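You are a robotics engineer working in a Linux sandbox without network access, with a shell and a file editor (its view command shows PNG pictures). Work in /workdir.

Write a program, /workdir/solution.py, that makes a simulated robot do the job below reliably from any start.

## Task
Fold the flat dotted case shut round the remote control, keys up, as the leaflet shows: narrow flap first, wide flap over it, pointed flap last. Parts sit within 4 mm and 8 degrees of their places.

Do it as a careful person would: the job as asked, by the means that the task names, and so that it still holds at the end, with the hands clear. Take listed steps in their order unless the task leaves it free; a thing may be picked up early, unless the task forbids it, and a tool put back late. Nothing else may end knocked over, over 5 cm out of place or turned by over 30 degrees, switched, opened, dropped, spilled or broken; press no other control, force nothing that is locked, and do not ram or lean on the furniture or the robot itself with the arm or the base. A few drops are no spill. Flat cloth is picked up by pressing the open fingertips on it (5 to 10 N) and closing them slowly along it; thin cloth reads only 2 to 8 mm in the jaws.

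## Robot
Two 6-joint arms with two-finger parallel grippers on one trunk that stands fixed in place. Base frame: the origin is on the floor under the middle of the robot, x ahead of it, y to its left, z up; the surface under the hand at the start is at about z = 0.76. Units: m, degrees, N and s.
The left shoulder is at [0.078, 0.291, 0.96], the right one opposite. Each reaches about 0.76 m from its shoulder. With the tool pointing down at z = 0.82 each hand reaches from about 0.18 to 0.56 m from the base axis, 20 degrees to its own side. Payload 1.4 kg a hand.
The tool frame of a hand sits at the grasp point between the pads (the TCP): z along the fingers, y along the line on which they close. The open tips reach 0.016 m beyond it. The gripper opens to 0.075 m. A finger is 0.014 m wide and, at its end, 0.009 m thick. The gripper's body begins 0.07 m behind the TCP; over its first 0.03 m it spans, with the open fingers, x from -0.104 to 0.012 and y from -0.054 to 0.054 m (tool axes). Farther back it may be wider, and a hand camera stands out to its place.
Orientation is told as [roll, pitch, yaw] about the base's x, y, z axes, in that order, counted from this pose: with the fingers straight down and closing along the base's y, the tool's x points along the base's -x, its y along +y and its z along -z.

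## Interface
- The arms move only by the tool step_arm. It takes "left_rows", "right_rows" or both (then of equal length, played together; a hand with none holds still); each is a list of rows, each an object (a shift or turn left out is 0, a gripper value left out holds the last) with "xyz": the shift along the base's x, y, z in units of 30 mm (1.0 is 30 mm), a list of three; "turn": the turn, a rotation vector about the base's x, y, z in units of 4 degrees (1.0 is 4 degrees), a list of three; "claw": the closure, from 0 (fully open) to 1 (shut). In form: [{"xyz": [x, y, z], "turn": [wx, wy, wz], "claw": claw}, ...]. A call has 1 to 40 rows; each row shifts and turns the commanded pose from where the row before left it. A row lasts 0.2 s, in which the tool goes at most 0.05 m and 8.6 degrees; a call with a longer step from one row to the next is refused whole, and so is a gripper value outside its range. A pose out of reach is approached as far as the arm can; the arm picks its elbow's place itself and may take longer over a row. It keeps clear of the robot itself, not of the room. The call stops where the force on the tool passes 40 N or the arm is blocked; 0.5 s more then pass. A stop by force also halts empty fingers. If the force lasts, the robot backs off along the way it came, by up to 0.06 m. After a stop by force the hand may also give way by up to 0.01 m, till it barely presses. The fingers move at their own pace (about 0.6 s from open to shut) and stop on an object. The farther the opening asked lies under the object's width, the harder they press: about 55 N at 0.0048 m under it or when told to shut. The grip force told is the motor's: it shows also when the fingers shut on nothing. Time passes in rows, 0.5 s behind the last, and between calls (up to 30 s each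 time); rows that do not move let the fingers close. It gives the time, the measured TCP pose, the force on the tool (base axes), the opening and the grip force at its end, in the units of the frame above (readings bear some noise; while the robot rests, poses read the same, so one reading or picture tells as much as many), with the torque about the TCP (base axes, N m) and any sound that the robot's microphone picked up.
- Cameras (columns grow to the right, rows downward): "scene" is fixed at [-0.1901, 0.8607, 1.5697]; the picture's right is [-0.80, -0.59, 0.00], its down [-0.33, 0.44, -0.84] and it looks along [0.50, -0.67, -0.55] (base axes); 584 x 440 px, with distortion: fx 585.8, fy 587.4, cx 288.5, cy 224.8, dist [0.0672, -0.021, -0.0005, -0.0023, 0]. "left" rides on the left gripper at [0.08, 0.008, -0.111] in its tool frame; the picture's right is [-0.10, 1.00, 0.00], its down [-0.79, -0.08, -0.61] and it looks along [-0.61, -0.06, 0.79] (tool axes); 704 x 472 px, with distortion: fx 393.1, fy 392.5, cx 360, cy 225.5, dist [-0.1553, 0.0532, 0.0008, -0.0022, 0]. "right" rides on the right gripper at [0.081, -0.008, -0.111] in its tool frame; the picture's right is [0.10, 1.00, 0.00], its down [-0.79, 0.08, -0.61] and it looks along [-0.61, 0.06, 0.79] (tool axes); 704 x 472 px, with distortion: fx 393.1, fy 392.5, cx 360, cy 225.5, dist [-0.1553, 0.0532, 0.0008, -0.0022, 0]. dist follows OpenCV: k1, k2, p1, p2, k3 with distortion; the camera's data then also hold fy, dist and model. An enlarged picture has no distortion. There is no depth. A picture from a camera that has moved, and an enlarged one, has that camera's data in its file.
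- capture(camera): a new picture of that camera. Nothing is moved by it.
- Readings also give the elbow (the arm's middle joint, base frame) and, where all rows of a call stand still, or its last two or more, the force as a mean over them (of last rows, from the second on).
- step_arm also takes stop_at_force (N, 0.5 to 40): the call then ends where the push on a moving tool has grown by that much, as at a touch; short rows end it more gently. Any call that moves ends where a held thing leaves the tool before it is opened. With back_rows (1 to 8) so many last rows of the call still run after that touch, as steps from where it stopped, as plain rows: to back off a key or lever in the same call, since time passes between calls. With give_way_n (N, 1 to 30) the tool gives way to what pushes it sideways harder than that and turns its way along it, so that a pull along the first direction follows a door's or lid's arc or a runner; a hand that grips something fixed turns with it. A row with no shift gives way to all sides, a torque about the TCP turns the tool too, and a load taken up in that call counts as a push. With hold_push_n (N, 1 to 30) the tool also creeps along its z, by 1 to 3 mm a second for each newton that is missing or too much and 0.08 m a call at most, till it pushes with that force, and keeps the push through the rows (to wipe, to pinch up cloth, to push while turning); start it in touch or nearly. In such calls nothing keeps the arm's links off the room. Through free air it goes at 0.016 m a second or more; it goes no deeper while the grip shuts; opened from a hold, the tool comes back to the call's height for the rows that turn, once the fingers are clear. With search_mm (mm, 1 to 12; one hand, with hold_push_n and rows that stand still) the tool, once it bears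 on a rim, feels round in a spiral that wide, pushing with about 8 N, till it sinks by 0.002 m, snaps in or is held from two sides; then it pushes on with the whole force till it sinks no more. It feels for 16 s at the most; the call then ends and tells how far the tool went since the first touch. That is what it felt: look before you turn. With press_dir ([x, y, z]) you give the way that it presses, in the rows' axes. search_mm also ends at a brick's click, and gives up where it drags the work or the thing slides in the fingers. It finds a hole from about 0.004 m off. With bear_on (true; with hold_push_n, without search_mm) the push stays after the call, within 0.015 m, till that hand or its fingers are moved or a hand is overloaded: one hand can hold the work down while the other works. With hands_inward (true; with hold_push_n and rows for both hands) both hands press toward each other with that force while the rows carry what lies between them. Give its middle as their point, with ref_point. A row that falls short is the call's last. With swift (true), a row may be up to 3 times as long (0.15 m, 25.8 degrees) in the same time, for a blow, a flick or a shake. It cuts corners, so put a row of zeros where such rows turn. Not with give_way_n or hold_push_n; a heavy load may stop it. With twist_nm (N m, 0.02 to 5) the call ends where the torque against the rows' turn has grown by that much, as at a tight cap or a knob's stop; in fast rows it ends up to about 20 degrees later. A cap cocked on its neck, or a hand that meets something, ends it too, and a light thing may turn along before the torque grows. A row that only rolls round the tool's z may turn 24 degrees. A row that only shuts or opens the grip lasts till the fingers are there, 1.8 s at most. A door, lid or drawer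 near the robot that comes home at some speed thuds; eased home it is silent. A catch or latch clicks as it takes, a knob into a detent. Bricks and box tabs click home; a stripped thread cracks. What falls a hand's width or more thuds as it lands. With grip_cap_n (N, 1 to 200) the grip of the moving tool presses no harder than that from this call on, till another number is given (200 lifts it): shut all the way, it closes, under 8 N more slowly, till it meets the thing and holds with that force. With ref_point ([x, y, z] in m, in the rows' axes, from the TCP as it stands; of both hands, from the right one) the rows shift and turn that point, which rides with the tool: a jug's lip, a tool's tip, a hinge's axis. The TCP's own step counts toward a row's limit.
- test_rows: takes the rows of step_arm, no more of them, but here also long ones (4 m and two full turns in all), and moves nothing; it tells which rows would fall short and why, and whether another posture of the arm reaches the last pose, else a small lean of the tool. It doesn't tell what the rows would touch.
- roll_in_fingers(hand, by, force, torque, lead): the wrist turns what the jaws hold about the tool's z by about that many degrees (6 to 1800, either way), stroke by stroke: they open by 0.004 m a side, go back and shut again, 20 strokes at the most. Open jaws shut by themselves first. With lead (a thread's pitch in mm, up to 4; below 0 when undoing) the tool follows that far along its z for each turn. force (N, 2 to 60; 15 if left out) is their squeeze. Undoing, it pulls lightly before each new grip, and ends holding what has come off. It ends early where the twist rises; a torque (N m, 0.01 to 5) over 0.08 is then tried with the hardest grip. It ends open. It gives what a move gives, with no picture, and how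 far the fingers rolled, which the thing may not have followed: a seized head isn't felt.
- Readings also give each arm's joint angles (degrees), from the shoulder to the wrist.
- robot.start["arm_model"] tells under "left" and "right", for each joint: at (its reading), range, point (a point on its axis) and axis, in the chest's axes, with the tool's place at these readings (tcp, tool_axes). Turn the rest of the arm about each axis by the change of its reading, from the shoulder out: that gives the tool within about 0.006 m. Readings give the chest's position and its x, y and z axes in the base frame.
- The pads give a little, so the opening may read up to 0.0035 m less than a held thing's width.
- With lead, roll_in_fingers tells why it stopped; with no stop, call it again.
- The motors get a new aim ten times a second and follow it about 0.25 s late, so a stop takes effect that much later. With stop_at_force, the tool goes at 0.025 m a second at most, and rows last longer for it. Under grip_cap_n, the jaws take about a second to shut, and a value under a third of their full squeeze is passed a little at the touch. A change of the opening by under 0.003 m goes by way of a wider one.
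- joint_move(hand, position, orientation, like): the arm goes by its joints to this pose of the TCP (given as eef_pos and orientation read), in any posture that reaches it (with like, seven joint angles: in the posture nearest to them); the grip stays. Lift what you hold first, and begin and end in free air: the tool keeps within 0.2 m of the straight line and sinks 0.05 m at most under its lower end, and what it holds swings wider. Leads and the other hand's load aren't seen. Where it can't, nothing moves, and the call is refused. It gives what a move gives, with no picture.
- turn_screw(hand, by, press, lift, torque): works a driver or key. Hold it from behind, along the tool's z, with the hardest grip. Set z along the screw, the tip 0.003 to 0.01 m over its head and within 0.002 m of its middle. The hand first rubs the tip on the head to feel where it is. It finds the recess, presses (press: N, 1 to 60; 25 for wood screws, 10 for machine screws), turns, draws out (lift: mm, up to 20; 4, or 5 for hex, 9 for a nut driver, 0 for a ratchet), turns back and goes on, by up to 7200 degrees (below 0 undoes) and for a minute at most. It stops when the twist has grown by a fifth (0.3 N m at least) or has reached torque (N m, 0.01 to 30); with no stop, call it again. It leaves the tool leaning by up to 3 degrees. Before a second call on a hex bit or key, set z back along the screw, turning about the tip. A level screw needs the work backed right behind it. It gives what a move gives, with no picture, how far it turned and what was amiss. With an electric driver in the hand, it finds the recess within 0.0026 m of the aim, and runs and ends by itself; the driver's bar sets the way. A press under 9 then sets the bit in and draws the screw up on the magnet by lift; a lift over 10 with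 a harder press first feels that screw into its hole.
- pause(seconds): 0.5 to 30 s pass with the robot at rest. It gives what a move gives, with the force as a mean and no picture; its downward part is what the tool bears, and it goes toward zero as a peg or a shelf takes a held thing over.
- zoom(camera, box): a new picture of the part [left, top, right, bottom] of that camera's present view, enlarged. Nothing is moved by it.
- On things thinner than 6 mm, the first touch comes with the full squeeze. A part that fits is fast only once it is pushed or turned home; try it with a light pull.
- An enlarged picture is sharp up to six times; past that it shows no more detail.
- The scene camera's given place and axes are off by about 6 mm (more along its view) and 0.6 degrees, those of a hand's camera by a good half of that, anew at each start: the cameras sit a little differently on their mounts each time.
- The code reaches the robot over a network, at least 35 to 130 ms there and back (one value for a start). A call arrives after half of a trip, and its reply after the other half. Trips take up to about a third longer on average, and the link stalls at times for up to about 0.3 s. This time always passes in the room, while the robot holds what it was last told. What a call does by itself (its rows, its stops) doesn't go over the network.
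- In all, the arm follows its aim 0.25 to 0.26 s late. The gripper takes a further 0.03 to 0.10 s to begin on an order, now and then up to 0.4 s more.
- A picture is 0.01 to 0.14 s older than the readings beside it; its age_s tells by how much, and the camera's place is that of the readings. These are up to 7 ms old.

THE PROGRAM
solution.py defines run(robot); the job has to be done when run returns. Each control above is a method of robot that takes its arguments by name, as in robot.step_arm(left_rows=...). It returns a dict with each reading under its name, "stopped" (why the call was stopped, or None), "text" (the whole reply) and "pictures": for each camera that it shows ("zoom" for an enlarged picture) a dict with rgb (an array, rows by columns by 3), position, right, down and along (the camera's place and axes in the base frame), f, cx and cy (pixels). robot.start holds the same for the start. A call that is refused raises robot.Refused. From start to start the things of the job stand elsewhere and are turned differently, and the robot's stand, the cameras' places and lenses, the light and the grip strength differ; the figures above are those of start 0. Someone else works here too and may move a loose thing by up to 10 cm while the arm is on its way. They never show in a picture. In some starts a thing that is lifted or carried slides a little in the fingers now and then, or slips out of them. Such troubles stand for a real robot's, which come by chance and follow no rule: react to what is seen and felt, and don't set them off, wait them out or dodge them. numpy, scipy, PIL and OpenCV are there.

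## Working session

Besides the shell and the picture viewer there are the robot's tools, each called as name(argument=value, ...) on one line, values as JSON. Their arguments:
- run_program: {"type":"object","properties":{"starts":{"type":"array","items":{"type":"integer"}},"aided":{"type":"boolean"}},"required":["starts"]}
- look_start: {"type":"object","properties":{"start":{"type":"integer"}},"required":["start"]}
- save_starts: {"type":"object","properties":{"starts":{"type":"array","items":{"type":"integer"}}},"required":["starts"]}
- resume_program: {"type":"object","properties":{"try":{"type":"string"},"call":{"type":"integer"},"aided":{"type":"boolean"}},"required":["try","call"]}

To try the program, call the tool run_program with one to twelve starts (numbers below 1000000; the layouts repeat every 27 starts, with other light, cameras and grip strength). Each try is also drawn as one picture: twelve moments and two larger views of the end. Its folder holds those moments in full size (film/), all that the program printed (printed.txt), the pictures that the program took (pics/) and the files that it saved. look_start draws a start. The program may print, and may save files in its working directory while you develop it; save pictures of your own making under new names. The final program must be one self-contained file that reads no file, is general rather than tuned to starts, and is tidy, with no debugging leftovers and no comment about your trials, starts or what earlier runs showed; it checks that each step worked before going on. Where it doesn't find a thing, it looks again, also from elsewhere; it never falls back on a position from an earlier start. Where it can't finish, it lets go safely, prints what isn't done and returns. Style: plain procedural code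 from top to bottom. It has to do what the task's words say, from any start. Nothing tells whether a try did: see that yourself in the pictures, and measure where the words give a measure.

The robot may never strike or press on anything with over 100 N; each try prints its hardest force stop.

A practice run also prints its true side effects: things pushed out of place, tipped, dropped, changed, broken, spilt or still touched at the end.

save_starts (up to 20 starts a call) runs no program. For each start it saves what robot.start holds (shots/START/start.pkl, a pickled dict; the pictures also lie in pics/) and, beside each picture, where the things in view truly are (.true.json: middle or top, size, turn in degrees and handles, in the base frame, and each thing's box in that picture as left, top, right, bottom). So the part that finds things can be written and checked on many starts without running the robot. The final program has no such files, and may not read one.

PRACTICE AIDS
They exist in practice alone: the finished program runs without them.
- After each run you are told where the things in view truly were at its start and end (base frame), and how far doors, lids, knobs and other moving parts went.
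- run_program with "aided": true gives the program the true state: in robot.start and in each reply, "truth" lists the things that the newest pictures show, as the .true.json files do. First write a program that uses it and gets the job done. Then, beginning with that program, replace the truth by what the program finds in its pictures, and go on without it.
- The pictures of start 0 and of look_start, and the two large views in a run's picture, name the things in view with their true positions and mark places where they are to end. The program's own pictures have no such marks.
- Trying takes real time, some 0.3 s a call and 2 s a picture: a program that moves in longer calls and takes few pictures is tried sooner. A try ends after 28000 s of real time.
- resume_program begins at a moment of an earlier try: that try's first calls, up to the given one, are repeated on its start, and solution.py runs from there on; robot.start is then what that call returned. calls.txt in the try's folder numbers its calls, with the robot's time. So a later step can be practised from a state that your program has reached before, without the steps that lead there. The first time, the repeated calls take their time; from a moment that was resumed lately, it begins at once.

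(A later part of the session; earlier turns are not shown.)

```bash
cd /workdir && wc -l src/*.py dev/*.py && cat src/p1_model.py
```

```text
   237 src/p1_model.py
   260 src/p2_vision.py
   111 src/p3_motion.py
   160 src/p4_plan.py
    88 src/p5_steps.py
     2 src/p6_main.py
   858 dev/all.py
     4 dev/build.py
    23 dev/data.py
    54 dev/exp.py
    48 dev/hook.py
   131 dev/lib.py
    17 dev/mont.py
    10 dev/t1.py
    24 dev/t10.py
    10 dev/t11.py
     7 dev/t12.py
    14 dev/t13.py
    43 dev/t2.py
    23 dev/t3.py
    13 dev/t4.py
     6 dev/t5.py
    54 dev/t6.py
     9 dev/t7.py
    25 dev/t8.py
    17 dev/t9.py
    17 dev/table.py
    17 dev/top.py
   245 dev/vis.py
  2527 total
"""Fold the flat dotted case shut round the remote control.

The case, the remote and the leaflet are modelled as solids and fitted to the edges in the pictures. The same fit
learns how far the arms and cameras are off. Every fold is planned from the fitted state and looked at afterwards.
Lengths are in metres and angles in degrees.
"""
from itertools import product
from types import SimpleNamespace

import cv2
import numpy as np
from numpy.linalg import norm
from scipy.spatial import ConvexHull
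from scipy.spatial.transform import Rotation

st = SimpleNamespace()


class Trouble(Exception):
    pass


# ---------------------------------------------------------------- geometry

X, Y, UP = np.eye(3)
DOWNWARD = np.diag([-1.0, 1.0, -1.0])
TABLE_Z = 0.76


def spin(vector):
    return cv2.Rodrigues(np.radians(np.asarray(vector, float)))[0]


def spin_between(start, end):
    return np.degrees(Rotation.from_matrix(end @ start.T).as_rotvec())


def euler(angles):
    return spin(UP * angles[2]) @ spin(Y * angles[1]) @ spin(X * angles[0])


def euler_of(R):
    return Rotation.from_matrix(R).as_euler("xyz", degrees=True)


def wrap(angle):
    return (angle + 180) % 360 - 180


def heading(vector):
    return np.degrees(np.arctan2(vector[1], vector[0]))


def ray_at(outward, elevation):
    return outward * np.cos(np.radians(elevation)) + UP * np.sin(np.radians(elevation))


# ---------------------------------------------------------------- the arms

SIDE = {"left": 1, "right": -1}
JOINT_LOW = np.array([-148, -88, 14, -88, 2, -118.0])
JOINT_HIGH = np.array([173, 118, 175, 88, 178, 118.0])
JOINT_AT = np.array([[0.06, 0, 0.919], [0.08, 0, 0.96], [0.08, 0, 1.224], [0.02, 0, 1.469], [0.02, 0, 1.543],
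                     [0.02, 0, 1.543]])
JOINT_PLAY = np.array([0.27, 0.75, 0.52, 0.36, 0.24, 0.38])
TIP = 0.016
MAX_OPENING = 0.075


def chain(hand, q):
    """Tool position and axes, and each joint's point and axis."""
    s = SIDE[hand]
    R, shift, points, axes = np.eye(3), np.zeros(3), [], []
    for at, axis, angle in zip(JOINT_AT + Y * 0.3 * s, (-s * UP, Y, Y, Y, -s * X, Y), q):
        points.append(R @ at + shift)
        axes.append(R @ axis)
        R = R @ spin(axis * angle)
        shift = points[-1] - R @ at
    return R @ [0.064, 0.1337 * s, 1.543] + shift, R @ spin(X * 90 * s), np.array(points), np.array(axes)


def forward(hand, q):
    return chain(hand, q)[:2]


def inverse(hand, p, R):
    s = SIDE[hand]
    wrist = p - R @ [0.044, 0, 0.1663] - [0.06, 0.3 * s, 0.96]
    azimuth = np.arctan2(wrist[1], wrist[0])
    out = np.array([np.cos(azimuth), np.sin(azimuth), 0])
    pitch = np.arctan2(R[:, 2] @ out, R[2, 2]) % (2 * np.pi)
    r, h = wrist @ out - 0.02 - 0.074 * np.sin(pitch), wrist[2] - 0.074 * np.cos(pitch)
    upper, fore = 0.264, 0.25224
    cosine = (r * r + h * h - upper ** 2 - fore ** 2) / (2 * upper * fore)
    if abs(cosine) > 1:
        return None
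    shoulder = np.arctan2(r, h) - np.arctan2(fore * np.sqrt(1 - cosine ** 2), upper + fore * cosine)
    elbow = np.arccos(cosine) + np.radians(13.76)
    ahead = np.cos(pitch) * out - np.sin(pitch) * UP
    lean = np.pi / 2 + s * np.arcsin(R[1, 2] * out[0] - R[0, 2] * out[1])
    roll = -s * np.arctan2(ahead @ -R[:, 1], ahead @ R[:, 0])
    return np.degrees([-s * azimuth, shoulder, elbow, pitch - shoulder - elbow, lean, roll])


def weight_torques(hand, q):
    p, R, points, axes = chain(hand, q)
    masses = [(1.2, (points[1] + points[2]) / 2, 2), (1.0, (points[2] + points[3]) / 2, 3), (0.45, points[3], 4),
              (0.4, points[4], 5), (0.7, p - R @ [0.044, 0, 0.1], 6)]
    return sum(9.81 * mass * (np.arange(6) < carried) * ((at - points)[:, 0] * axes[:, 1] - (at - points)[:, 1] * axes[:, 0])
               for mass, at, carried in masses)


# ---------------------------------------------------------------- what is estimated

CASE, CREASES, REMOTE, LEAFLET, JITTER = (np.arange(*r) for r in ((0, 6), (6, 13), (13, 19), (19, 25), (25, 31)))
MOUNT = {"left": np.arange(31, 37), "right": np.arange(37, 43), "scene": np.arange(43, 49)}
OFFSET = {"left": np.arange(49, 55), "right": np.arange(55, 61)}
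SAG = {"left": np.arange(61, 67), "right": np.arange(67, 73)}
POSE_STEP = [1e-4] * 3 + [0.03] * 3
STEP = np.array(POSE_STEP + [0.03] * 7 + POSE_STEP * 6 + [0.03] * 24)
PLANAR = [0, 1, 5]


def assume(indices, values, spreads):
    """Forget what was known of these quantities and start from the given values."""
    st.x[indices] = values
    st.P[indices, :] = st.P[:, indices] = 0
    st.P[indices, indices] = np.square(spreads)


def doubt(indices, spreads):
    st.P[indices, indices] += np.square(spreads)


def spread(indices):
    return np.sqrt(st.P[indices, indices])


def assume_on_table(thing, place, yaw, metres, degrees):
    assume(thing, [place[0], place[1], TABLE_Z, 0, 0, yaw], [metres, metres, 0.0002, 0.1, 0.05, degrees])


def joint_error(hand, q, x):
    return x[OFFSET[hand]] + x[SAG[hand]] * weight_torques(hand, q)


def pose_of(thing):
    return st.x[thing[:3]], euler(st.x[thing[3:]])


# ---------------------------------------------------------------- the things as solids

TABLE, PINK, RED, BLACK, PAPER = range(5)
(BASE, NARROW_SIDE, NARROW_FLAP, WIDE_SIDE, WIDE_FLAP, SHORT_END, HEAD_END, POINTED_FLAP,
 REMOTE_BODY, LEAFLET_BODY) = range(10)
PANELS = list(range(8))
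NAME = ["base", "narrow side", "narrow flap", "wide side", "wide flap", "short end", "head end", "pointed flap"]
SKIN = 0.0014
HINGE_Z = 0.0017
LENGTH = [0, 0.0234, 0.044, 0.0273, 0.0548, 0.0283, 0.0313, 0.062]
HALF_WIDTH = [0, 0.0908, 0.0908, 0.0908, 0.0908, 0.0287, 0.0287, 0.027]
HINGE = {NARROW_SIDE: (BASE, -90, 0.027), NARROW_FLAP: (NARROW_SIDE, 0, LENGTH[NARROW_SIDE]),
         WIDE_SIDE: (BASE, 90, 0.027), WIDE_FLAP: (WIDE_SIDE, 0, LENGTH[WIDE_SIDE]),
         SHORT_END: (BASE, 180, 0.093), HEAD_END: (BASE, 0, 0.093), POINTED_FLAP: (HEAD_END, 0, LENGTH[HEAD_END])}


def solid(rings, spacing=0.008):
    """The convex hull of some outlines, with points along those outlines."""
    rings = np.array(rings, float)
    points, ways = [], []
    for ring in rings:
        for a, b in zip(ring, np.roll(ring, -1, 0)):
            n = max(1, round(norm(b - a) / spacing))
            points += [a + (b - a) * (i + 0.5) / n for i in range(n)]
            ways += [(b - a) / n] * n
    planes = np.unique(ConvexHull(rings.reshape(-1, 3)).equations.round(6), axis=0)
    return SimpleNamespace(planes=planes, points=np.array(points), ways=np.array(ways))


def sheet(outline):
    return solid([[(a, b, z) for a, b in outline] for z in (-SKIN, SKIN)])


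def rectangle(start, end, half):
    return [(start, -half), (end, -half), (end, half), (start, half)]


def remote_ring(inset, z, corner=0.013):
    return [np.array([a * (0.0875 - corner), b * (0.023 - corner), z]) + spin(UP * (90 * k + t))[:, 0] * (corner - inset)
            for k, (a, b) in enumerate([(1, 1), (-1, 1), (-1, -1), (1, -1)]) for t in (0, 30, 60, 90)]


SOLIDS = ([sheet(rectangle(-0.093, 0.093, 0.027))]
          + [sheet(rectangle(0, LENGTH[i], HALF_WIDTH[i])) for i in range(1, 7)]
          + [sheet([(0, -0.027), (0.03, -0.027), (LENGTH[POINTED_FLAP], 0), (0.03, 0.027), (0, 0.027)]),
             solid([remote_ring(0.003, 0), remote_ring(0, 0.004), remote_ring(0, 0.011), remote_ring(0.003, 0.015)]),
             solid([[(0.0965 * s, -0.21, 0), (0.0965 * s, 0.21, 0), (0, 0.21, 0.265), (0, -0.21, 0.265)] for s in (1, -1)],
                   0.02)])


def crease(panel):
    return CREASES[panel - 1]


def frames(x):
    """Axes and origin of each solid. A panel's x runs away from its crease and its z out of its inner face."""
    R = euler(x[CASE[3:]])
    poses = [(R, x[CASE[:3]] + R[:, 2] * HINGE_Z)]
    for panel, (parent, turn, reach) in HINGE.items():
        R, origin = poses[parent]
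        R = R @ spin(UP * turn)
        poses.append((R @ spin(-Y * x[crease(panel)]), origin + R[:, 0] * reach))
    return poses + [(euler(x[thing[3:]]), x[thing[:3]]) for thing in (REMOTE, LEAFLET)]


def placed(poses, owner, local):
    R, origin = np.array([pose[0] for pose in poses]), np.array([pose[1] for pose in poses])
    return np.einsum("nij,nj->ni", R[owner], local) + origin[owner]


def cast(eye, rays, poses, parts):
    """What each ray meets first: its colour, its distance and the solid."""
    colour, depth, owner = np.full(len(rays), TABLE), np.full(len(rays), 9.0), np.full(len(rays), -1)
    for part in parts:
        R, origin = poses[part]
        planes = SOLIDS[part].planes
        slope = rays @ R @ planes[:, :3].T
        t = -(planes[:, :3] @ ((eye - origin) @ R) + planes[:, 3]) / np.where(slope == 0, 1e-9, slope)
        enter = np.where(slope < 0, t, -9)
        near = enter.max(1)
        hit = (near < np.where(slope >= 0, t, 9).min(1)) & (near < depth) & (near > 0)
        inner = planes[enter[hit].argmax(1), 2] > 0.9
        colour[hit] = {REMOTE_BODY: BLACK, LEAFLET_BODY: PAPER}.get(part, np.where(inner, PINK, RED))
        depth[hit], owner[hit] = near[hit], part
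    return colour, depth, owner
```

```bash
cd /workdir && cat src/p2_vision.py
```

```text
# ---------------------------------------------------------------- pictures

SHADE = np.array([[10, 80, 190], [215, 180, 175], [165, 35, 45], [45, 45, 45], [190, 190, 190.0]])
CONTRAST = np.zeros((5, 5, 3))
for (one, two), weights in {(TABLE, PINK): (1, 0, -1), (TABLE, RED): (1, 0, -1), (TABLE, BLACK): (1, 0, -1),
                              (TABLE, PAPER): (1, 0, -1), (PINK, RED): (1, -1.25, 0), (BLACK, PINK): (1, 0, 0),
                              (BLACK, RED): (1, -1, 0)}.items():
    CONTRAST[one, two], CONTRAST[two, one] = weights, -np.array(weights)

FINGER_HULLS = [[(0.007, 0, 0.016), (-0.009, 0, 0.016), (0.007, 0.003, 0.016), (-0.009, 0.003, 0.016),
                 (0.008, 0, -0.014), (-0.03, 0, -0.014), (0.008, 0.007, -0.014), (-0.03, 0.007, -0.014)],
                [(0.008, 0, -0.014), (-0.03, 0, -0.014), (0.008, 0.007, -0.014), (-0.03, 0.007, -0.014),
                 (0.009, 0, -0.066), (-0.085, 0, -0.066), (0.009, 0.029, -0.066), (-0.085, 0.029, -0.066)]]
FINGER_EDGES = [((4.9, 2.74, 16), (7, 6.32, -13.9), 14), ((7, 6.32, -13.9), (7, 21.4, -50), 14),
                ((-52.7, 0, -50), (-26.7, 0, -10), 10), ((-26.7, 0, -10), (-7.5, 0, 16), 8),
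                ((-7.5, 0, 16), (4.9, 0, 16), 5), ((4.9, 0, 16), (4.9, 2.74, 16), 1)]


def camera_pose(pic, x):
    """Where the camera truly was, by the estimate x."""
    R = pic.axes @ spin(x[MOUNT[pic.name][3:]])
    eye = pic.eye + pic.axes @ x[MOUNT[pic.name][:3]]
    if pic.name in SIDE:
        p, tool = forward(pic.name, pic.q + x[OFFSET[pic.name]] + x[SAG[pic.name]] * pic.torques)
        turn = tool @ pic.tool[1].T
        eye, R = p + turn @ (eye - pic.tool[0]), turn @ R
    return eye + x[JITTER[:3]], R @ spin(x[JITTER[3:]])


def project(pic, camera, points):
    local = (points - camera[0]) @ camera[1]
    a, b = (local[:, :2] / np.maximum(local[:, 2:], 0.01)).clip(-1.6, 1.6).T
    k1, k2, p1, p2, k3 = pic.dist
    r = a * a + b * b
    gain = 1 + r * (k1 + r * (k2 + r * k3))
    return np.c_[a * gain + 2 * p1 * a * b + p2 * (r + 2 * a * a), b * gain + p1 * (r + 2 * b * b) + 2 * p2 * a * b] * pic.f + pic.c


def sample(image, uv):
    flat = uv.reshape(len(uv), -1, 2).astype(np.float32)
    values = cv2.remap(image, flat[..., 0], flat[..., 1], cv2.INTER_LINEAR)
    return values.reshape(uv.shape[:-1] + image.shape[2:])


def in_view(pic, uv):
    return sample(pic.clear, uv) > 0.99


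def fixed_camera(pic, x):
    """The camera's pose in the frame of its hand."""
    p, R = pic.tool
    return (pic.eye + pic.axes @ x[MOUNT[pic.name][:3]] - p) @ R, R.T @ pic.axes @ spin(x[MOUNT[pic.name][3:]])


def blank_fingers(pic):
    hulls = [(np.array(hull) + Y * pic.opening / 2) * [1, s, 1] for hull in FINGER_HULLS for s in (1, -1)]
    hulls.append(np.array(list(product((0.012, -0.1), (-0.056, 0.056), (-0.058, -0.085)))))
    mask = np.zeros(pic.rgb.shape[:2], np.uint8)
    for hull in hulls:
        cv2.fillConvexPoly(mask, cv2.convexHull(project(pic, fixed_camera(pic, st.x), hull).astype(np.int32)), 1)
    grow = 2 * int(4 + 4000 * spread(MOUNT[pic.name][0])) + 1
    pic.clear[cv2.dilate(mask, np.ones((grow, grow), np.uint8)) > 0] = 0


def soft(value):
    return 0.5 + 0.5 * np.tanh(value)


def picture_from(name, data, reply):
    pic = SimpleNamespace(name=name, eye=np.array(data["position"]), dist=data.get("dist", np.zeros(5)),
                          axes=np.array([data["right"], data["down"], data["along"]]).T,
                          f=np.array([data["f"], data.get("fy", data["f"])]), c=np.array([data["cx"], data["cy"]]),
                          rgb=cv2.GaussianBlur(data["rgb"].astype(np.float32), (0, 0), 0.7))
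    pic.clear = np.zeros(pic.rgb.shape[:2], np.float32)
    pic.clear[4:-4, 4:-4] = 1
    r, g, b = cv2.GaussianBlur(pic.rgb, (0, 0), 1.0).transpose(2, 0, 1)
    blue = soft(((b - r) / (b + r + 20) - 0.25) / 0.12)
    rosy = soft(((r - g) / (r + g + 40) - 0.03) / 0.02) * soft((r - b) / (r + b + 40) / 0.03 + 0.5)
    red = rosy * soft(((r - g) / (r + g + 20) - 0.33) / 0.08)
    grey = (1 - blue) * (1 - rosy)
    pic.likeness = np.dstack([blue, rosy - red, red, grey])
    if name in SIDE:
        pic.q = read_joints(name, reply)
        pic.tool, pic.torques = forward(name, pic.q), weight_torques(name, pic.q)
        pic.opening = reply[name + "_grip_width"]
        blank_fingers(pic)
    assume(JITTER, 0, [0.0005] * 3 + [0.12] * 3)
    return pic


def read_joints(hand, reply):
    q = inverse(hand, np.array(reply[hand + "_eef_pos"]), euler(reply[hand + "_orientation"]) @ DOWNWARD)
    return np.delete(reply[hand + "_joint angles"], 2) if q is None else q


def edge_points(pic, x, parts):
    """The points on the outlines of these solids at which the picture should show an edge or a crease line."""
    poses, camera = frames(x), camera_pose(pic, x)
    owner = np.concatenate([np.full(len(SOLIDS[part].points), part) for part in parts])
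    local, way = np.vstack([SOLIDS[part].points for part in parts]), np.vstack([SOLIDS[part].ways for part in parts])
    line = (owner > BASE) & (owner <= POINTED_FLAP) & (local[:, 0] == 0) & (local[:, 2] > 0)
    local[line, 0] = SKIN * np.tan(np.radians(x[crease(owner[line])]) / 2)
    points = placed(poses, owner, local)
    tangent = placed(poses, owner, local + way) - points
    distance = norm(points - camera[0], axis=1)
    ray = (points - camera[0]) / distance[:, None]
    aside = np.cross(ray, tangent)
    aside /= norm(aside, axis=1)[:, None] * pic.f[0]
    colour, depth, _ = cast(camera[0], np.vstack([ray + aside * k for k in (-3.5, -0.6, 0.6, 3.5)]), poses, st.present)
    far, near, near_other, far_other = colour.reshape(4, -1)
    weights = CONTRAST[far, far_other]
    step = ((SHADE[near_other] - SHADE[near]) * weights).sum(1) > 0.5 * ((SHADE[far_other] - SHADE[far]) * weights).sum(1)
    step &= ~line
    line &= (far == PINK) & (far_other == PINK)
    weights[line] = CONTRAST[PINK, RED]
    uv = project(pic, camera, points)
    along = project(pic, camera, points + tangent / 2) - project(pic, camera, points - tangent / 2)
    normal = along[:, ::-1] * [-1, 1] / (norm(along, axis=1)[:, None] + 1e-9)
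    normal *= np.sign(((project(pic, camera, points + aside * distance[:, None]) - uv) * normal).sum(1))[:, None]
    keep = (step | line) & (depth.reshape(4, -1)[1:3].min(0) > distance - 0.003)
    keep &= (ray @ camera[1][:, 2] > 0.55) & in_view(pic, uv)
    return SimpleNamespace(owner=owner[keep], local=local[keep], uv=uv[keep], along=along[keep], normal=normal[keep],
                           weights=weights[keep], line=line[keep])


def best_offsets(score, liking):
    """For each row the place of the best peak, counted from the middle, and its liking."""
    k = liking[:, 1:-1].argmax(1) + 1
    rows = np.arange(len(k))
    before, top, after = score[rows, k - 1], score[rows, k], score[rows, k + 1]
    fine = np.clip((after - before) / (2 * (2 * top - before - after) + 1e-6), -0.5, 0.5)
    return k - score.shape[1] // 2 + fine, liking[rows, k] * (top >= before) * (top >= after)


def find_edges(pic, edges, reach):
    offsets = np.arange(-reach - 3, reach + 4)
    grid = (edges.uv[:, None, None] + offsets[None, :, None, None] * edges.normal[:, None, None]
            + np.linspace(-0.5, 0.5, 9)[None, None, :, None] * edges.along[:, None, None])
    rgb = sample(pic.rgb, grid)
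    value = (rgb * edges.weights[:, None, None]).sum(3)
    level = rgb.max(3).mean(2)
    rise = np.median(value[:, 4:-2] - value[:, 2:-4], axis=2)
    ridge = np.sort(value[:, 3:-3] - (value[:, :-6] + value[:, 6:]) / 2, axis=2)[:, :, 2]
    score = np.where(edges.line[:, None], ridge, rise) * in_view(pic, grid[:, 3:-3, 4])
    level = np.maximum(level[:, :-6], level[:, 6:]) + 15
    shift, strength = best_offsets(score, score / level * np.exp(-0.5 * (offsets[3:-3] / reach) ** 2))
    return shift, strength > 0.04


def solve(x, across, shift, found, reach, active):
    """One robust step that joins the measured edge shifts with what is already known."""
    root = np.linalg.cholesky(st.P)
    J = np.array([across(x + STEP * (np.arange(len(x)) == k)) / STEP[k] for k in active]).T @ root[active]
    prior, d = np.linalg.solve(root, x - st.x), np.zeros(len(x))
    for scale in np.array([1, 0.5, 0.3, 0.2, 0.2]) * (reach + 1):
        w = found / (1 + ((shift - J @ d) / scale) ** 2) ** 2 / (0.7 + 0.15 * reach) ** 2
        H = J.T @ (J * w[:, None]) + np.eye(len(x))
        d = np.linalg.solve(H, J.T @ (w * shift) - prior)
    P = root @ np.linalg.solve(H, root.T)
    return x + root @ d, (P + P.T) / 2, found & (abs(shift - J @ d) < 1.5)


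def fit(pic, parts, x, reaches=(16, 10, 6, 4, 3)):
    """Fit these solids to the picture, beginning at x. Nothing is adopted yet."""
    active = np.r_[CASE, CREASES, REMOTE, LEAFLET, JITTER, MOUNT[pic.name]]
    if pic.name in SIDE:
        active = np.r_[active, OFFSET[pic.name], SAG[pic.name]]
    for reach in reaches:
        edges = edge_points(pic, x, parts)
        if len(edges.uv) < 10:
            return SimpleNamespace(x=st.x, P=st.P, share=0.0, seen=np.zeros(10), met=np.zeros(10))
        x, P, met = solve(x, lambda y: ((project(pic, camera_pose(pic, y), placed(frames(y), edges.owner, edges.local))
                                         - edges.uv) * edges.normal).sum(1), *find_edges(pic, edges, reach), reach, active)
        x[CREASES] = x[CREASES].clip(-3, 108)
    return SimpleNamespace(x=x, P=P, share=met.mean(), edges=edges, hits=met, seen=np.bincount(edges.owner, minlength=10),
                           met=np.bincount(edges.owner[met], minlength=10))


def fit_fingers(pic):
    """Learn from the outline of the open fingers how the hand's camera sits."""
    spans = [(np.array(a) / 1000 + Y * pic.opening / 2, np.subtract(b, a) / 1000 / n, i, s)
             for a, b, n in FINGER_EDGES for i in range(n) for s in (1, -1)]
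    points = np.array([(a + way * (i + 0.5)) * [1, s, 1] for a, way, i, s in spans])
    ways = np.array([way * [1, s, 1] * s for _, way, _, s in spans])
    mount, bright = MOUNT[pic.name], pic.rgb.max(2)

    def outline(x):
        camera = fixed_camera(pic, x)
        uv = project(pic, camera, points)
        along = project(pic, camera, points + ways / 10) - uv
        return uv, along[:, ::-1] * [1, -1] / norm(along, axis=1)[:, None]

    def contrast(x):
        uv, normal = outline(x)
        return np.tanh((sample(bright, uv + 2 * normal) - sample(bright, uv - 2 * normal)) / 25).sum()

    tries = [st.x.copy() for _ in range(13 * 13 * 7)]
    for x, offset in zip(tries, product(np.linspace(-3, 3, 13), np.linspace(-3, 3, 13), np.linspace(-3, 3, 7))):
        x[mount[:3]] += spread(mount[:3]) * offset
    x = max(tries, key=contrast)
    for reach in (5, 4, 3, 3):
        uv, normal = outline(x)
        values = sample(bright, uv[:, None] + np.arange(-reach - 1, reach + 2)[None, :, None] * normal[:, None])
        shift, strength = best_offsets(*[values[:, 2:] - values[:, :-2]] * 2)
        x, P, met = solve(x, lambda y: ((outline(y)[0] - uv) * normal).sum(1), shift, strength > 12, reach, mount)
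    if met.mean() > 0.7:
        st.x, st.P = x, P
    return met.mean() > 0.7


def sweep(pic, layers, centre, radius, yaws, cell=0.004):
    """The best few places and yaws on the table for a set of marks, each layer being a picture and its points."""
    camera = camera_pose(pic, st.x)
    n = int(radius / cell) + 1
    pad = int(max(norm(points[:, :2], axis=1).max() for _, points in layers) / cell) + 2
    axis = np.arange(-n - pad, n + pad + 1) * cell
    ground = np.array([(a + centre[0], b + centre[1], TABLE_Z) for a in axis for b in axis])
    total = np.zeros((len(yaws), 2 * n + 1, 2 * n + 1), np.float32)
    for image, points in layers:
        levels = np.round(points[:, 2] / 0.005).astype(int)
        for level in set(levels):
            uv = project(pic, camera, ground + UP * level * 0.005).reshape(len(axis), -1, 2)
            flat = sample(image * pic.clear, uv) / len(points)
            for k, yaw in enumerate(yaws):
                for i, j in np.round(points[levels == level] @ spin(UP * yaw).T / cell).astype(int)[:, :2] + pad:
                    total[k] += flat[i:i + 2 * n + 1, j:j + 2 * n + 1]
    found, m = [], int(0.02 / cell)
    for _ in range(4):
        k, i, j = np.unravel_index(total.argmax(), total.shape)
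        found.append((total[k, i, j], np.array(centre[:2]) + np.array([i - n, j - n]) * cell, yaws[k]))
        total[abs(wrap(yaws - yaws[k])) < 25, max(0, i - m):i + m + 1, max(0, j - m):j + m + 1] = -9
    return found


def case_layers(pic):
    """Marks just inside the case's outline, which should be reddish, and just outside, which should be blue."""
    x = st.x.copy()
    x[CASE] = 0
    poses, inner, outer = frames(x), [], []
    for panel in PANELS:
        half = len(SOLIDS[panel].points) // 2
        points, ways = SOLIDS[panel].points[:half] * [1, 1, 0], SOLIDS[panel].ways[:half]
        out = np.cross(ways, UP) / norm(ways, axis=1)[:, None]
        inner.append(placed(poses, np.full(half, panel), points - out * 0.006))
        outer.append(placed(poses, np.full(half, panel), points + out * 0.007))
    inner, outer = np.vstack(inner), np.vstack(outer)
    for a, b in product((-0.004, 0.004), repeat=2):
        outer = outer[cast(UP * 3, outer + [a, b, -3], poses, PANELS)[0] == TABLE]
    rosy = pic.likeness[..., PINK] + pic.likeness[..., RED] - pic.likeness[..., TABLE]
    return [(rosy, inner[::2]), (-rosy, outer)]


def remote_layers(pic):
    grey = pic.likeness[..., BLACK]
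    return [(2 * grey - 1, np.array(remote_ring(0.007, 0.014) + [(a, b, 0.014) for a in np.linspace(-0.07, 0.07, 9)
                                                                  for b in (-0.016, 0, 0.016)])),
            (1 - 2 * grey, np.array(remote_ring(-0.012, 0.005) + [(a, b, 0.005) for a in np.linspace(-0.07, 0.07, 9)
                                                                   for b in (-0.034, 0.034)]))]
```

```bash
cd /workdir && cat src/p3_motion.py src/p4_plan.py
```

```text
# ---------------------------------------------------------------- moving

def start_up(robot):
    st.robot, st.reply = robot, robot.start
    st.x, st.P = np.zeros(len(STEP)), np.eye(len(STEP))
    st.present, st.carried, st.remote_in, st.arm = list(PANELS), [], False, {}
    assume(CREASES, 13.5, [4, 1.5, 4, 1.5, 1.5, 2, 1.5])
    assume(MOUNT["scene"], 0, [0.005, 0.005, 0.009, 0.5, 0.5, 0.5])
    for hand in SIDE:
        assume(MOUNT[hand], 0, [0.0022, 0.0022, 0.004, 0.25, 0.25, 0.25])
        assume(OFFSET[hand], 0, [1.8, 2.2, 2.2, 2.8, 1.8, 2.0])
        assume(SAG[hand], [0, 0.03, 0.03, 0.6, 0.4, 0], [0.01, 0.08, 0.08, 0.35, 0.6, 0.3])
        st.arm[hand] = SimpleNamespace(lead=np.array([-JOINT_PLAY, JOINT_PLAY]), way=np.zeros(6, int), finger_fits=0,
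                                       command=forward(hand, read_joints(hand, st.reply)))


def joints_now(hand):
    q = read_joints(hand, st.reply)
    return q + joint_error(hand, q, st.x)


def tool_now(hand):
    return forward(hand, joints_now(hand))


def opening_now(hand):
    return st.reply[hand + "_grip_width"]


def play_rows(hand, rows, **options):
    """Send the rows. False where the arm stopped short of their end."""
    for first in range(0, len(rows), 40):
        st.reply = st.robot.step_arm(**{hand + "_rows": rows[first:first + 40]}, **options)
        if st.reply["stopped"] or "out of reach" in st.reply["text"]:
            st.arm[hand].command = forward(hand, read_joints(hand, st.reply))
            return False
    return True


def follow(hand, path, free=True, opening=None, **options):
    """Run through these true joint angles, leading each joint by its friction in the way that it turns."""
    arm, rows, each = st.arm[hand], [], np.arange(6)
    before = start = read_joints(hand, st.reply)

    def aim(q):
        p, R = forward(hand, q + arm.lead[arm.way, each])
        shift, turn = p - arm.command[0], spin_between(arm.command[1], R)
        n = int(max(norm(shift) / 0.045, norm(turn) / 8)) + 1
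        rows.extend({"xyz": list(shift / n / 0.03), "turn": list(turn / n / 4)} for _ in range(n))
        arm.command = p, R

    for q in path:
        q = q - joint_error(hand, q - joint_error(hand, q, st.x), st.x)
        way = np.where(abs(q - before) > 0.02, q > before, arm.way)
        sharp = ((way != arm.way) & (abs(q - before) > 0.12)).any()
        arm.way = way
        if sharp and len(path) > 1:
            aim(before)
        aim(q)
        before = q
    aim(before)
    if opening is not None:
        rows[0]["claw"] = float(np.clip(1 - opening / MAX_OPENING, 0, 1))
    done = play_rows(hand, rows, **options)
    if done and free:
        miss = (read_joints(hand, st.reply) - before) * (abs(before - start) > 0.02)
        arm.lead[arm.way, each] -= 0.6 * miss.clip(-0.5, 0.5)
        arm.lead = arm.lead.clip([-JOINT_PLAY - 0.9, JOINT_PLAY - 0.9], [-JOINT_PLAY + 0.9, JOINT_PLAY + 0.9])
    return done


def between(start, end, step, turn):
    vector = spin_between(start[1], end[1])
    n = int(max(norm(end[0] - start[0]) / step, norm(vector) / turn)) + 1
    return [(start[0] + (end[0] - start[0]) * k / n, spin(vector * k / n) @ start[1]) for k in range(1, n + 1)]


def glide(hand, poses, step=0.012, turn=5, **options):
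    """Move the tool through these poses on straight lines."""
    poses = [tool_now(hand)] + list(poses)
    path = [inverse(hand, *pose) for a, b in zip(poses, poses[1:]) for pose in between(a, b, step, turn)]
    if any(q is None for q in path):
        raise Trouble("a move is out of reach")
    return follow(hand, path, **options)


def settle(hand, pose, within=0.0006):
    for _ in range(4):
        if norm(tool_now(hand)[0] - pose[0]) < within:
            break
        glide(hand, [pose])


def set_jaws(hand, opening, force=200):
    claw = float(np.clip(1 - opening / MAX_OPENING, 0, 1))
    play_rows(hand, [{"claw": claw}] * (5 if force < 200 else 2), grip_cap_n=force)


def swing(hand, q, opening=None):
    """Go to these joint angles on a straight line in joint space."""
    start = joints_now(hand)
    n = int(max(abs(q - start).max() / 7, norm(forward(hand, q)[0] - forward(hand, start)[0]) / 0.035)) + 1
    return follow(hand, [start + (q - start) * k / n for k in range(1, n + 1)], opening=opening)


def take_picture(name):
    if name in SIDE:
        doubt(OFFSET[name], [0.03, 0.03, 0.04, 0.08, 0.08, 0.08])
    return picture_from(name, st.robot.capture(camera=name)["pictures"][name], st.reply)


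# ---------------------------------------------------------------- keeping clear

HAND_BALLS = np.array([(x, y, z, 0.004) for x, y, z in product((-0.1, -0.045, 0.008), (-0.05, 0, 0.05), (-0.074, -0.096))]
                      + [(0.088, 0, -0.121, 0.03), (0.05, 0, -0.105, 0.015), (-0.044, 0, -0.13, 0.04),
                         (-0.044, 0, -0.166, 0.045)])
FINGER_BALLS = np.array([(0.005, 0.001, 0.014, 0.002), (-0.006, 0.001, 0.014, 0.002), (0.003, 0.003, -0.014, 0.004),
                         (-0.026, 0.003, -0.014, 0.004), (0.002, 0.012, -0.04, 0.006), (-0.04, 0.012, -0.04, 0.006)])
CHEST_X = 0.15
PARKED = {hand: inverse(hand, np.array([0.24, 0.39 * s, 1.0]), DOWNWARD) for hand, s in SIDE.items()}


def other(hand):
    return "left" if hand == "right" else "right"


def arm_balls(hand, q, opening):
    """Centres and radii of balls that cover the fingers, the hand and the forearm, in that order."""
    p, R, joints, _ = chain(hand, q)
    fingers = FINGER_BALLS + [0, opening / 2, 0, 0]
    balls = np.vstack([fingers, fingers * [1, -1, 1, 1], HAND_BALLS])
    forearm = np.linspace(joints[3], joints[2], 5)
    return np.vstack([p + balls[:, :3] @ R.T, forearm]), np.r_[balls[:, 3], [0.045] * 5]


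def gap_to(part, pose, points):
    planes = SOLIDS[part].planes
    return ((points - pose[1]) @ pose[0] @ planes[:, :3].T + planes[:, 3]).max(1)


PARKED_BALLS = {hand: arm_balls(hand, PARKED[hand], MAX_OPENING) for hand in SIDE}


def clearance(hand, q, opening=MAX_OPENING, obstacles=()):
    """The least gap to the table, the robot, the leaflet and the given solids. The fingers may go down to the table."""
    centres, radii = arm_balls(hand, q, opening)
    body, arm = slice(2 * len(FINGER_BALLS), None), -5
    idle, idle_radii = PARKED_BALLS[other(hand)]
    gaps = [(centres[:, 2] - radii)[body].min() - TABLE_Z, (centres[:, 0] - radii)[:arm].min() - CHEST_X,
            (norm(centres[:, None] - idle, axis=2) - radii[:, None] - idle_radii).min() - 0.02]
    if LEAFLET_BODY in st.present:
        gaps.append((gap_to(LEAFLET_BODY, pose_of(LEAFLET)[::-1], centres) - radii).min() - 0.005)
    return min(gaps + [(gap_to(part, pose, centres) - radii).min() for part, pose in obstacles])


def ease(hand, poses, opening=MAX_OPENING):
    """How comfortably the arm takes these poses: 1 or more is ample, under 0 is impossible."""
    least = 9.0
    for pose in poses:
        q = inverse(hand, *pose)
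        if q is None:
            return -9.0
        read = q - st.x[OFFSET[hand]]
        least = min(least, (np.minimum(read - JOINT_LOW, JOINT_HIGH - read).min() - 6) / 15)
        if least < 0:
            break
        least = min(least, clearance(hand, q, opening) / 0.02)
    return least


def best_plan(plans, what):
    """Of plans with hand, poses, opening and cost, the one that is comfortable and cheap."""
    best, best_worth = None, -9
    for plan in sorted(plans, key=lambda plan: plan.cost):
        if 1 - plan.cost <= best_worth:
            break
        plan.ease = ease(plan.hand, plan.poses, plan.opening)
        if plan.ease > 0 and min(plan.ease, 1) - plan.cost > best_worth:
            best, best_worth = plan, min(plan.ease, 1) - plan.cost
    if best is None and what:
        raise Trouble("no hand can reach to " + what)
    return best


def raised(q, by):
    return np.clip(q + np.array([0, -by, 0.3 * by, 0.7 * by, 0, 0]), JOINT_LOW + 4, JOINT_HIGH - 10)


def route_to(hand, goal):
    start, poses = joints_now(hand), frames(st.x)
    obstacles = [(part, poses[part]) for part in st.present if part != LEAFLET_BODY and part not in st.carried]
    opening = opening_now(hand)
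    gap = lambda q: min(clearance(hand, q, opening, obstacles), forward(hand, q)[0][2] - TIP - TABLE_Z)
    enough = min(0.025, gap(start) - 0.002, gap(goal) - 0.002)
    routes = [[goal]] + [[raised(start, by), raised(goal, by), goal] for by in (10, 20)]
    routes += [[raised(start, 15), np.r_[q[0], PARKED[hand][1:4], q[4:]], raised(goal, 15), goal] for q in (start, goal)]
    return max(routes, key=lambda route: min([enough] + [gap(q) for a, b in zip([start] + route, route)
                                                         for q in np.linspace(a, b, 12)]))


def park(hand):
    if abs(joints_now(hand) - PARKED[hand]).max() > 6:
        for q in route_to(hand, PARKED[hand]):
            swing(hand, q)


def travel(hand, pose, opening=None):
    """Bring the hand to a pose in free air, the other hand being out of the way."""
    park(other(hand))
    for q in route_to(hand, inverse(hand, *pose)):
        if not swing(hand, q, opening):
            raise Trouble("the %s arm was stopped on its way" % hand)


def Plan(hand, poses, opening=MAX_OPENING, cost=0.0, **more):
    return SimpleNamespace(hand=hand, poses=poses, opening=opening, cost=cost, **more)


def effort(hand, pose):
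    q = inverse(hand, *pose)
    return 9 if q is None else abs(q - joints_now(hand)).max() / 400


# ---------------------------------------------------------------- looking

CAMERA_AT = np.array([0.08, 0, -0.111])


def view_poses(target, distance, yaws=range(-180, 180, 20), pitches=(0, -20, -40)):
    """Tool poses from which the hand's camera has the target just above the fingertips."""
    for yaw, pitch in product(yaws, pitches):
        R = euler([0, pitch, yaw]) @ DOWNWARD
        yield target - R @ (CAMERA_AT + distance * np.array([-0.46, 0, 0.888])), R


def view(hand, target, distance=0.27, unlike=()):
    """Go to look at the target, if possible from another side than in the poses to be unlike."""
    plans = [Plan(hand, [pose], cost=effort(hand, pose) + (1 + pose[1][2, 2]) + abs(scale - 1)
                  + sum(max(0, 1 - norm(spin_between(pose[1], seen[1])) / 60) for seen in unlike))
             for scale in (1, 1.2) for pose in view_poses(target, distance * scale)]
    pose = best_plan(plans, "look").poses[0]
    travel(hand, pose, MAX_OPENING)
    return pose


def adopt(result):
    st.x, st.P = result.x, result.P


def look(name, parts=None):
    pic = take_picture(name)
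    if name in SIDE and pic.opening > 0.07 and st.arm[name].finger_fits < 3:
        st.arm[name].finger_fits += fit_fingers(pic)
    result = fit(pic, parts or [part for part in st.present if part != LEAFLET_BODY], st.x)
    if result.share > 0.6:
        adopt(result)
    return result


def case_middle():
    return st.x[CASE[:3]] + UP * 0.015


def jostled(metres=0.004, degrees=2.0):
    """The case has been touched, so it may have shifted and its creases may have given a little."""
    doubt(CASE[PLANAR], [metres, metres, degrees])
    doubt(CREASES, [4, 2, 4, 2, 1, 2, 1])
    if st.remote_in:
        doubt(REMOTE[PLANAR], [metres, metres, degrees])
```

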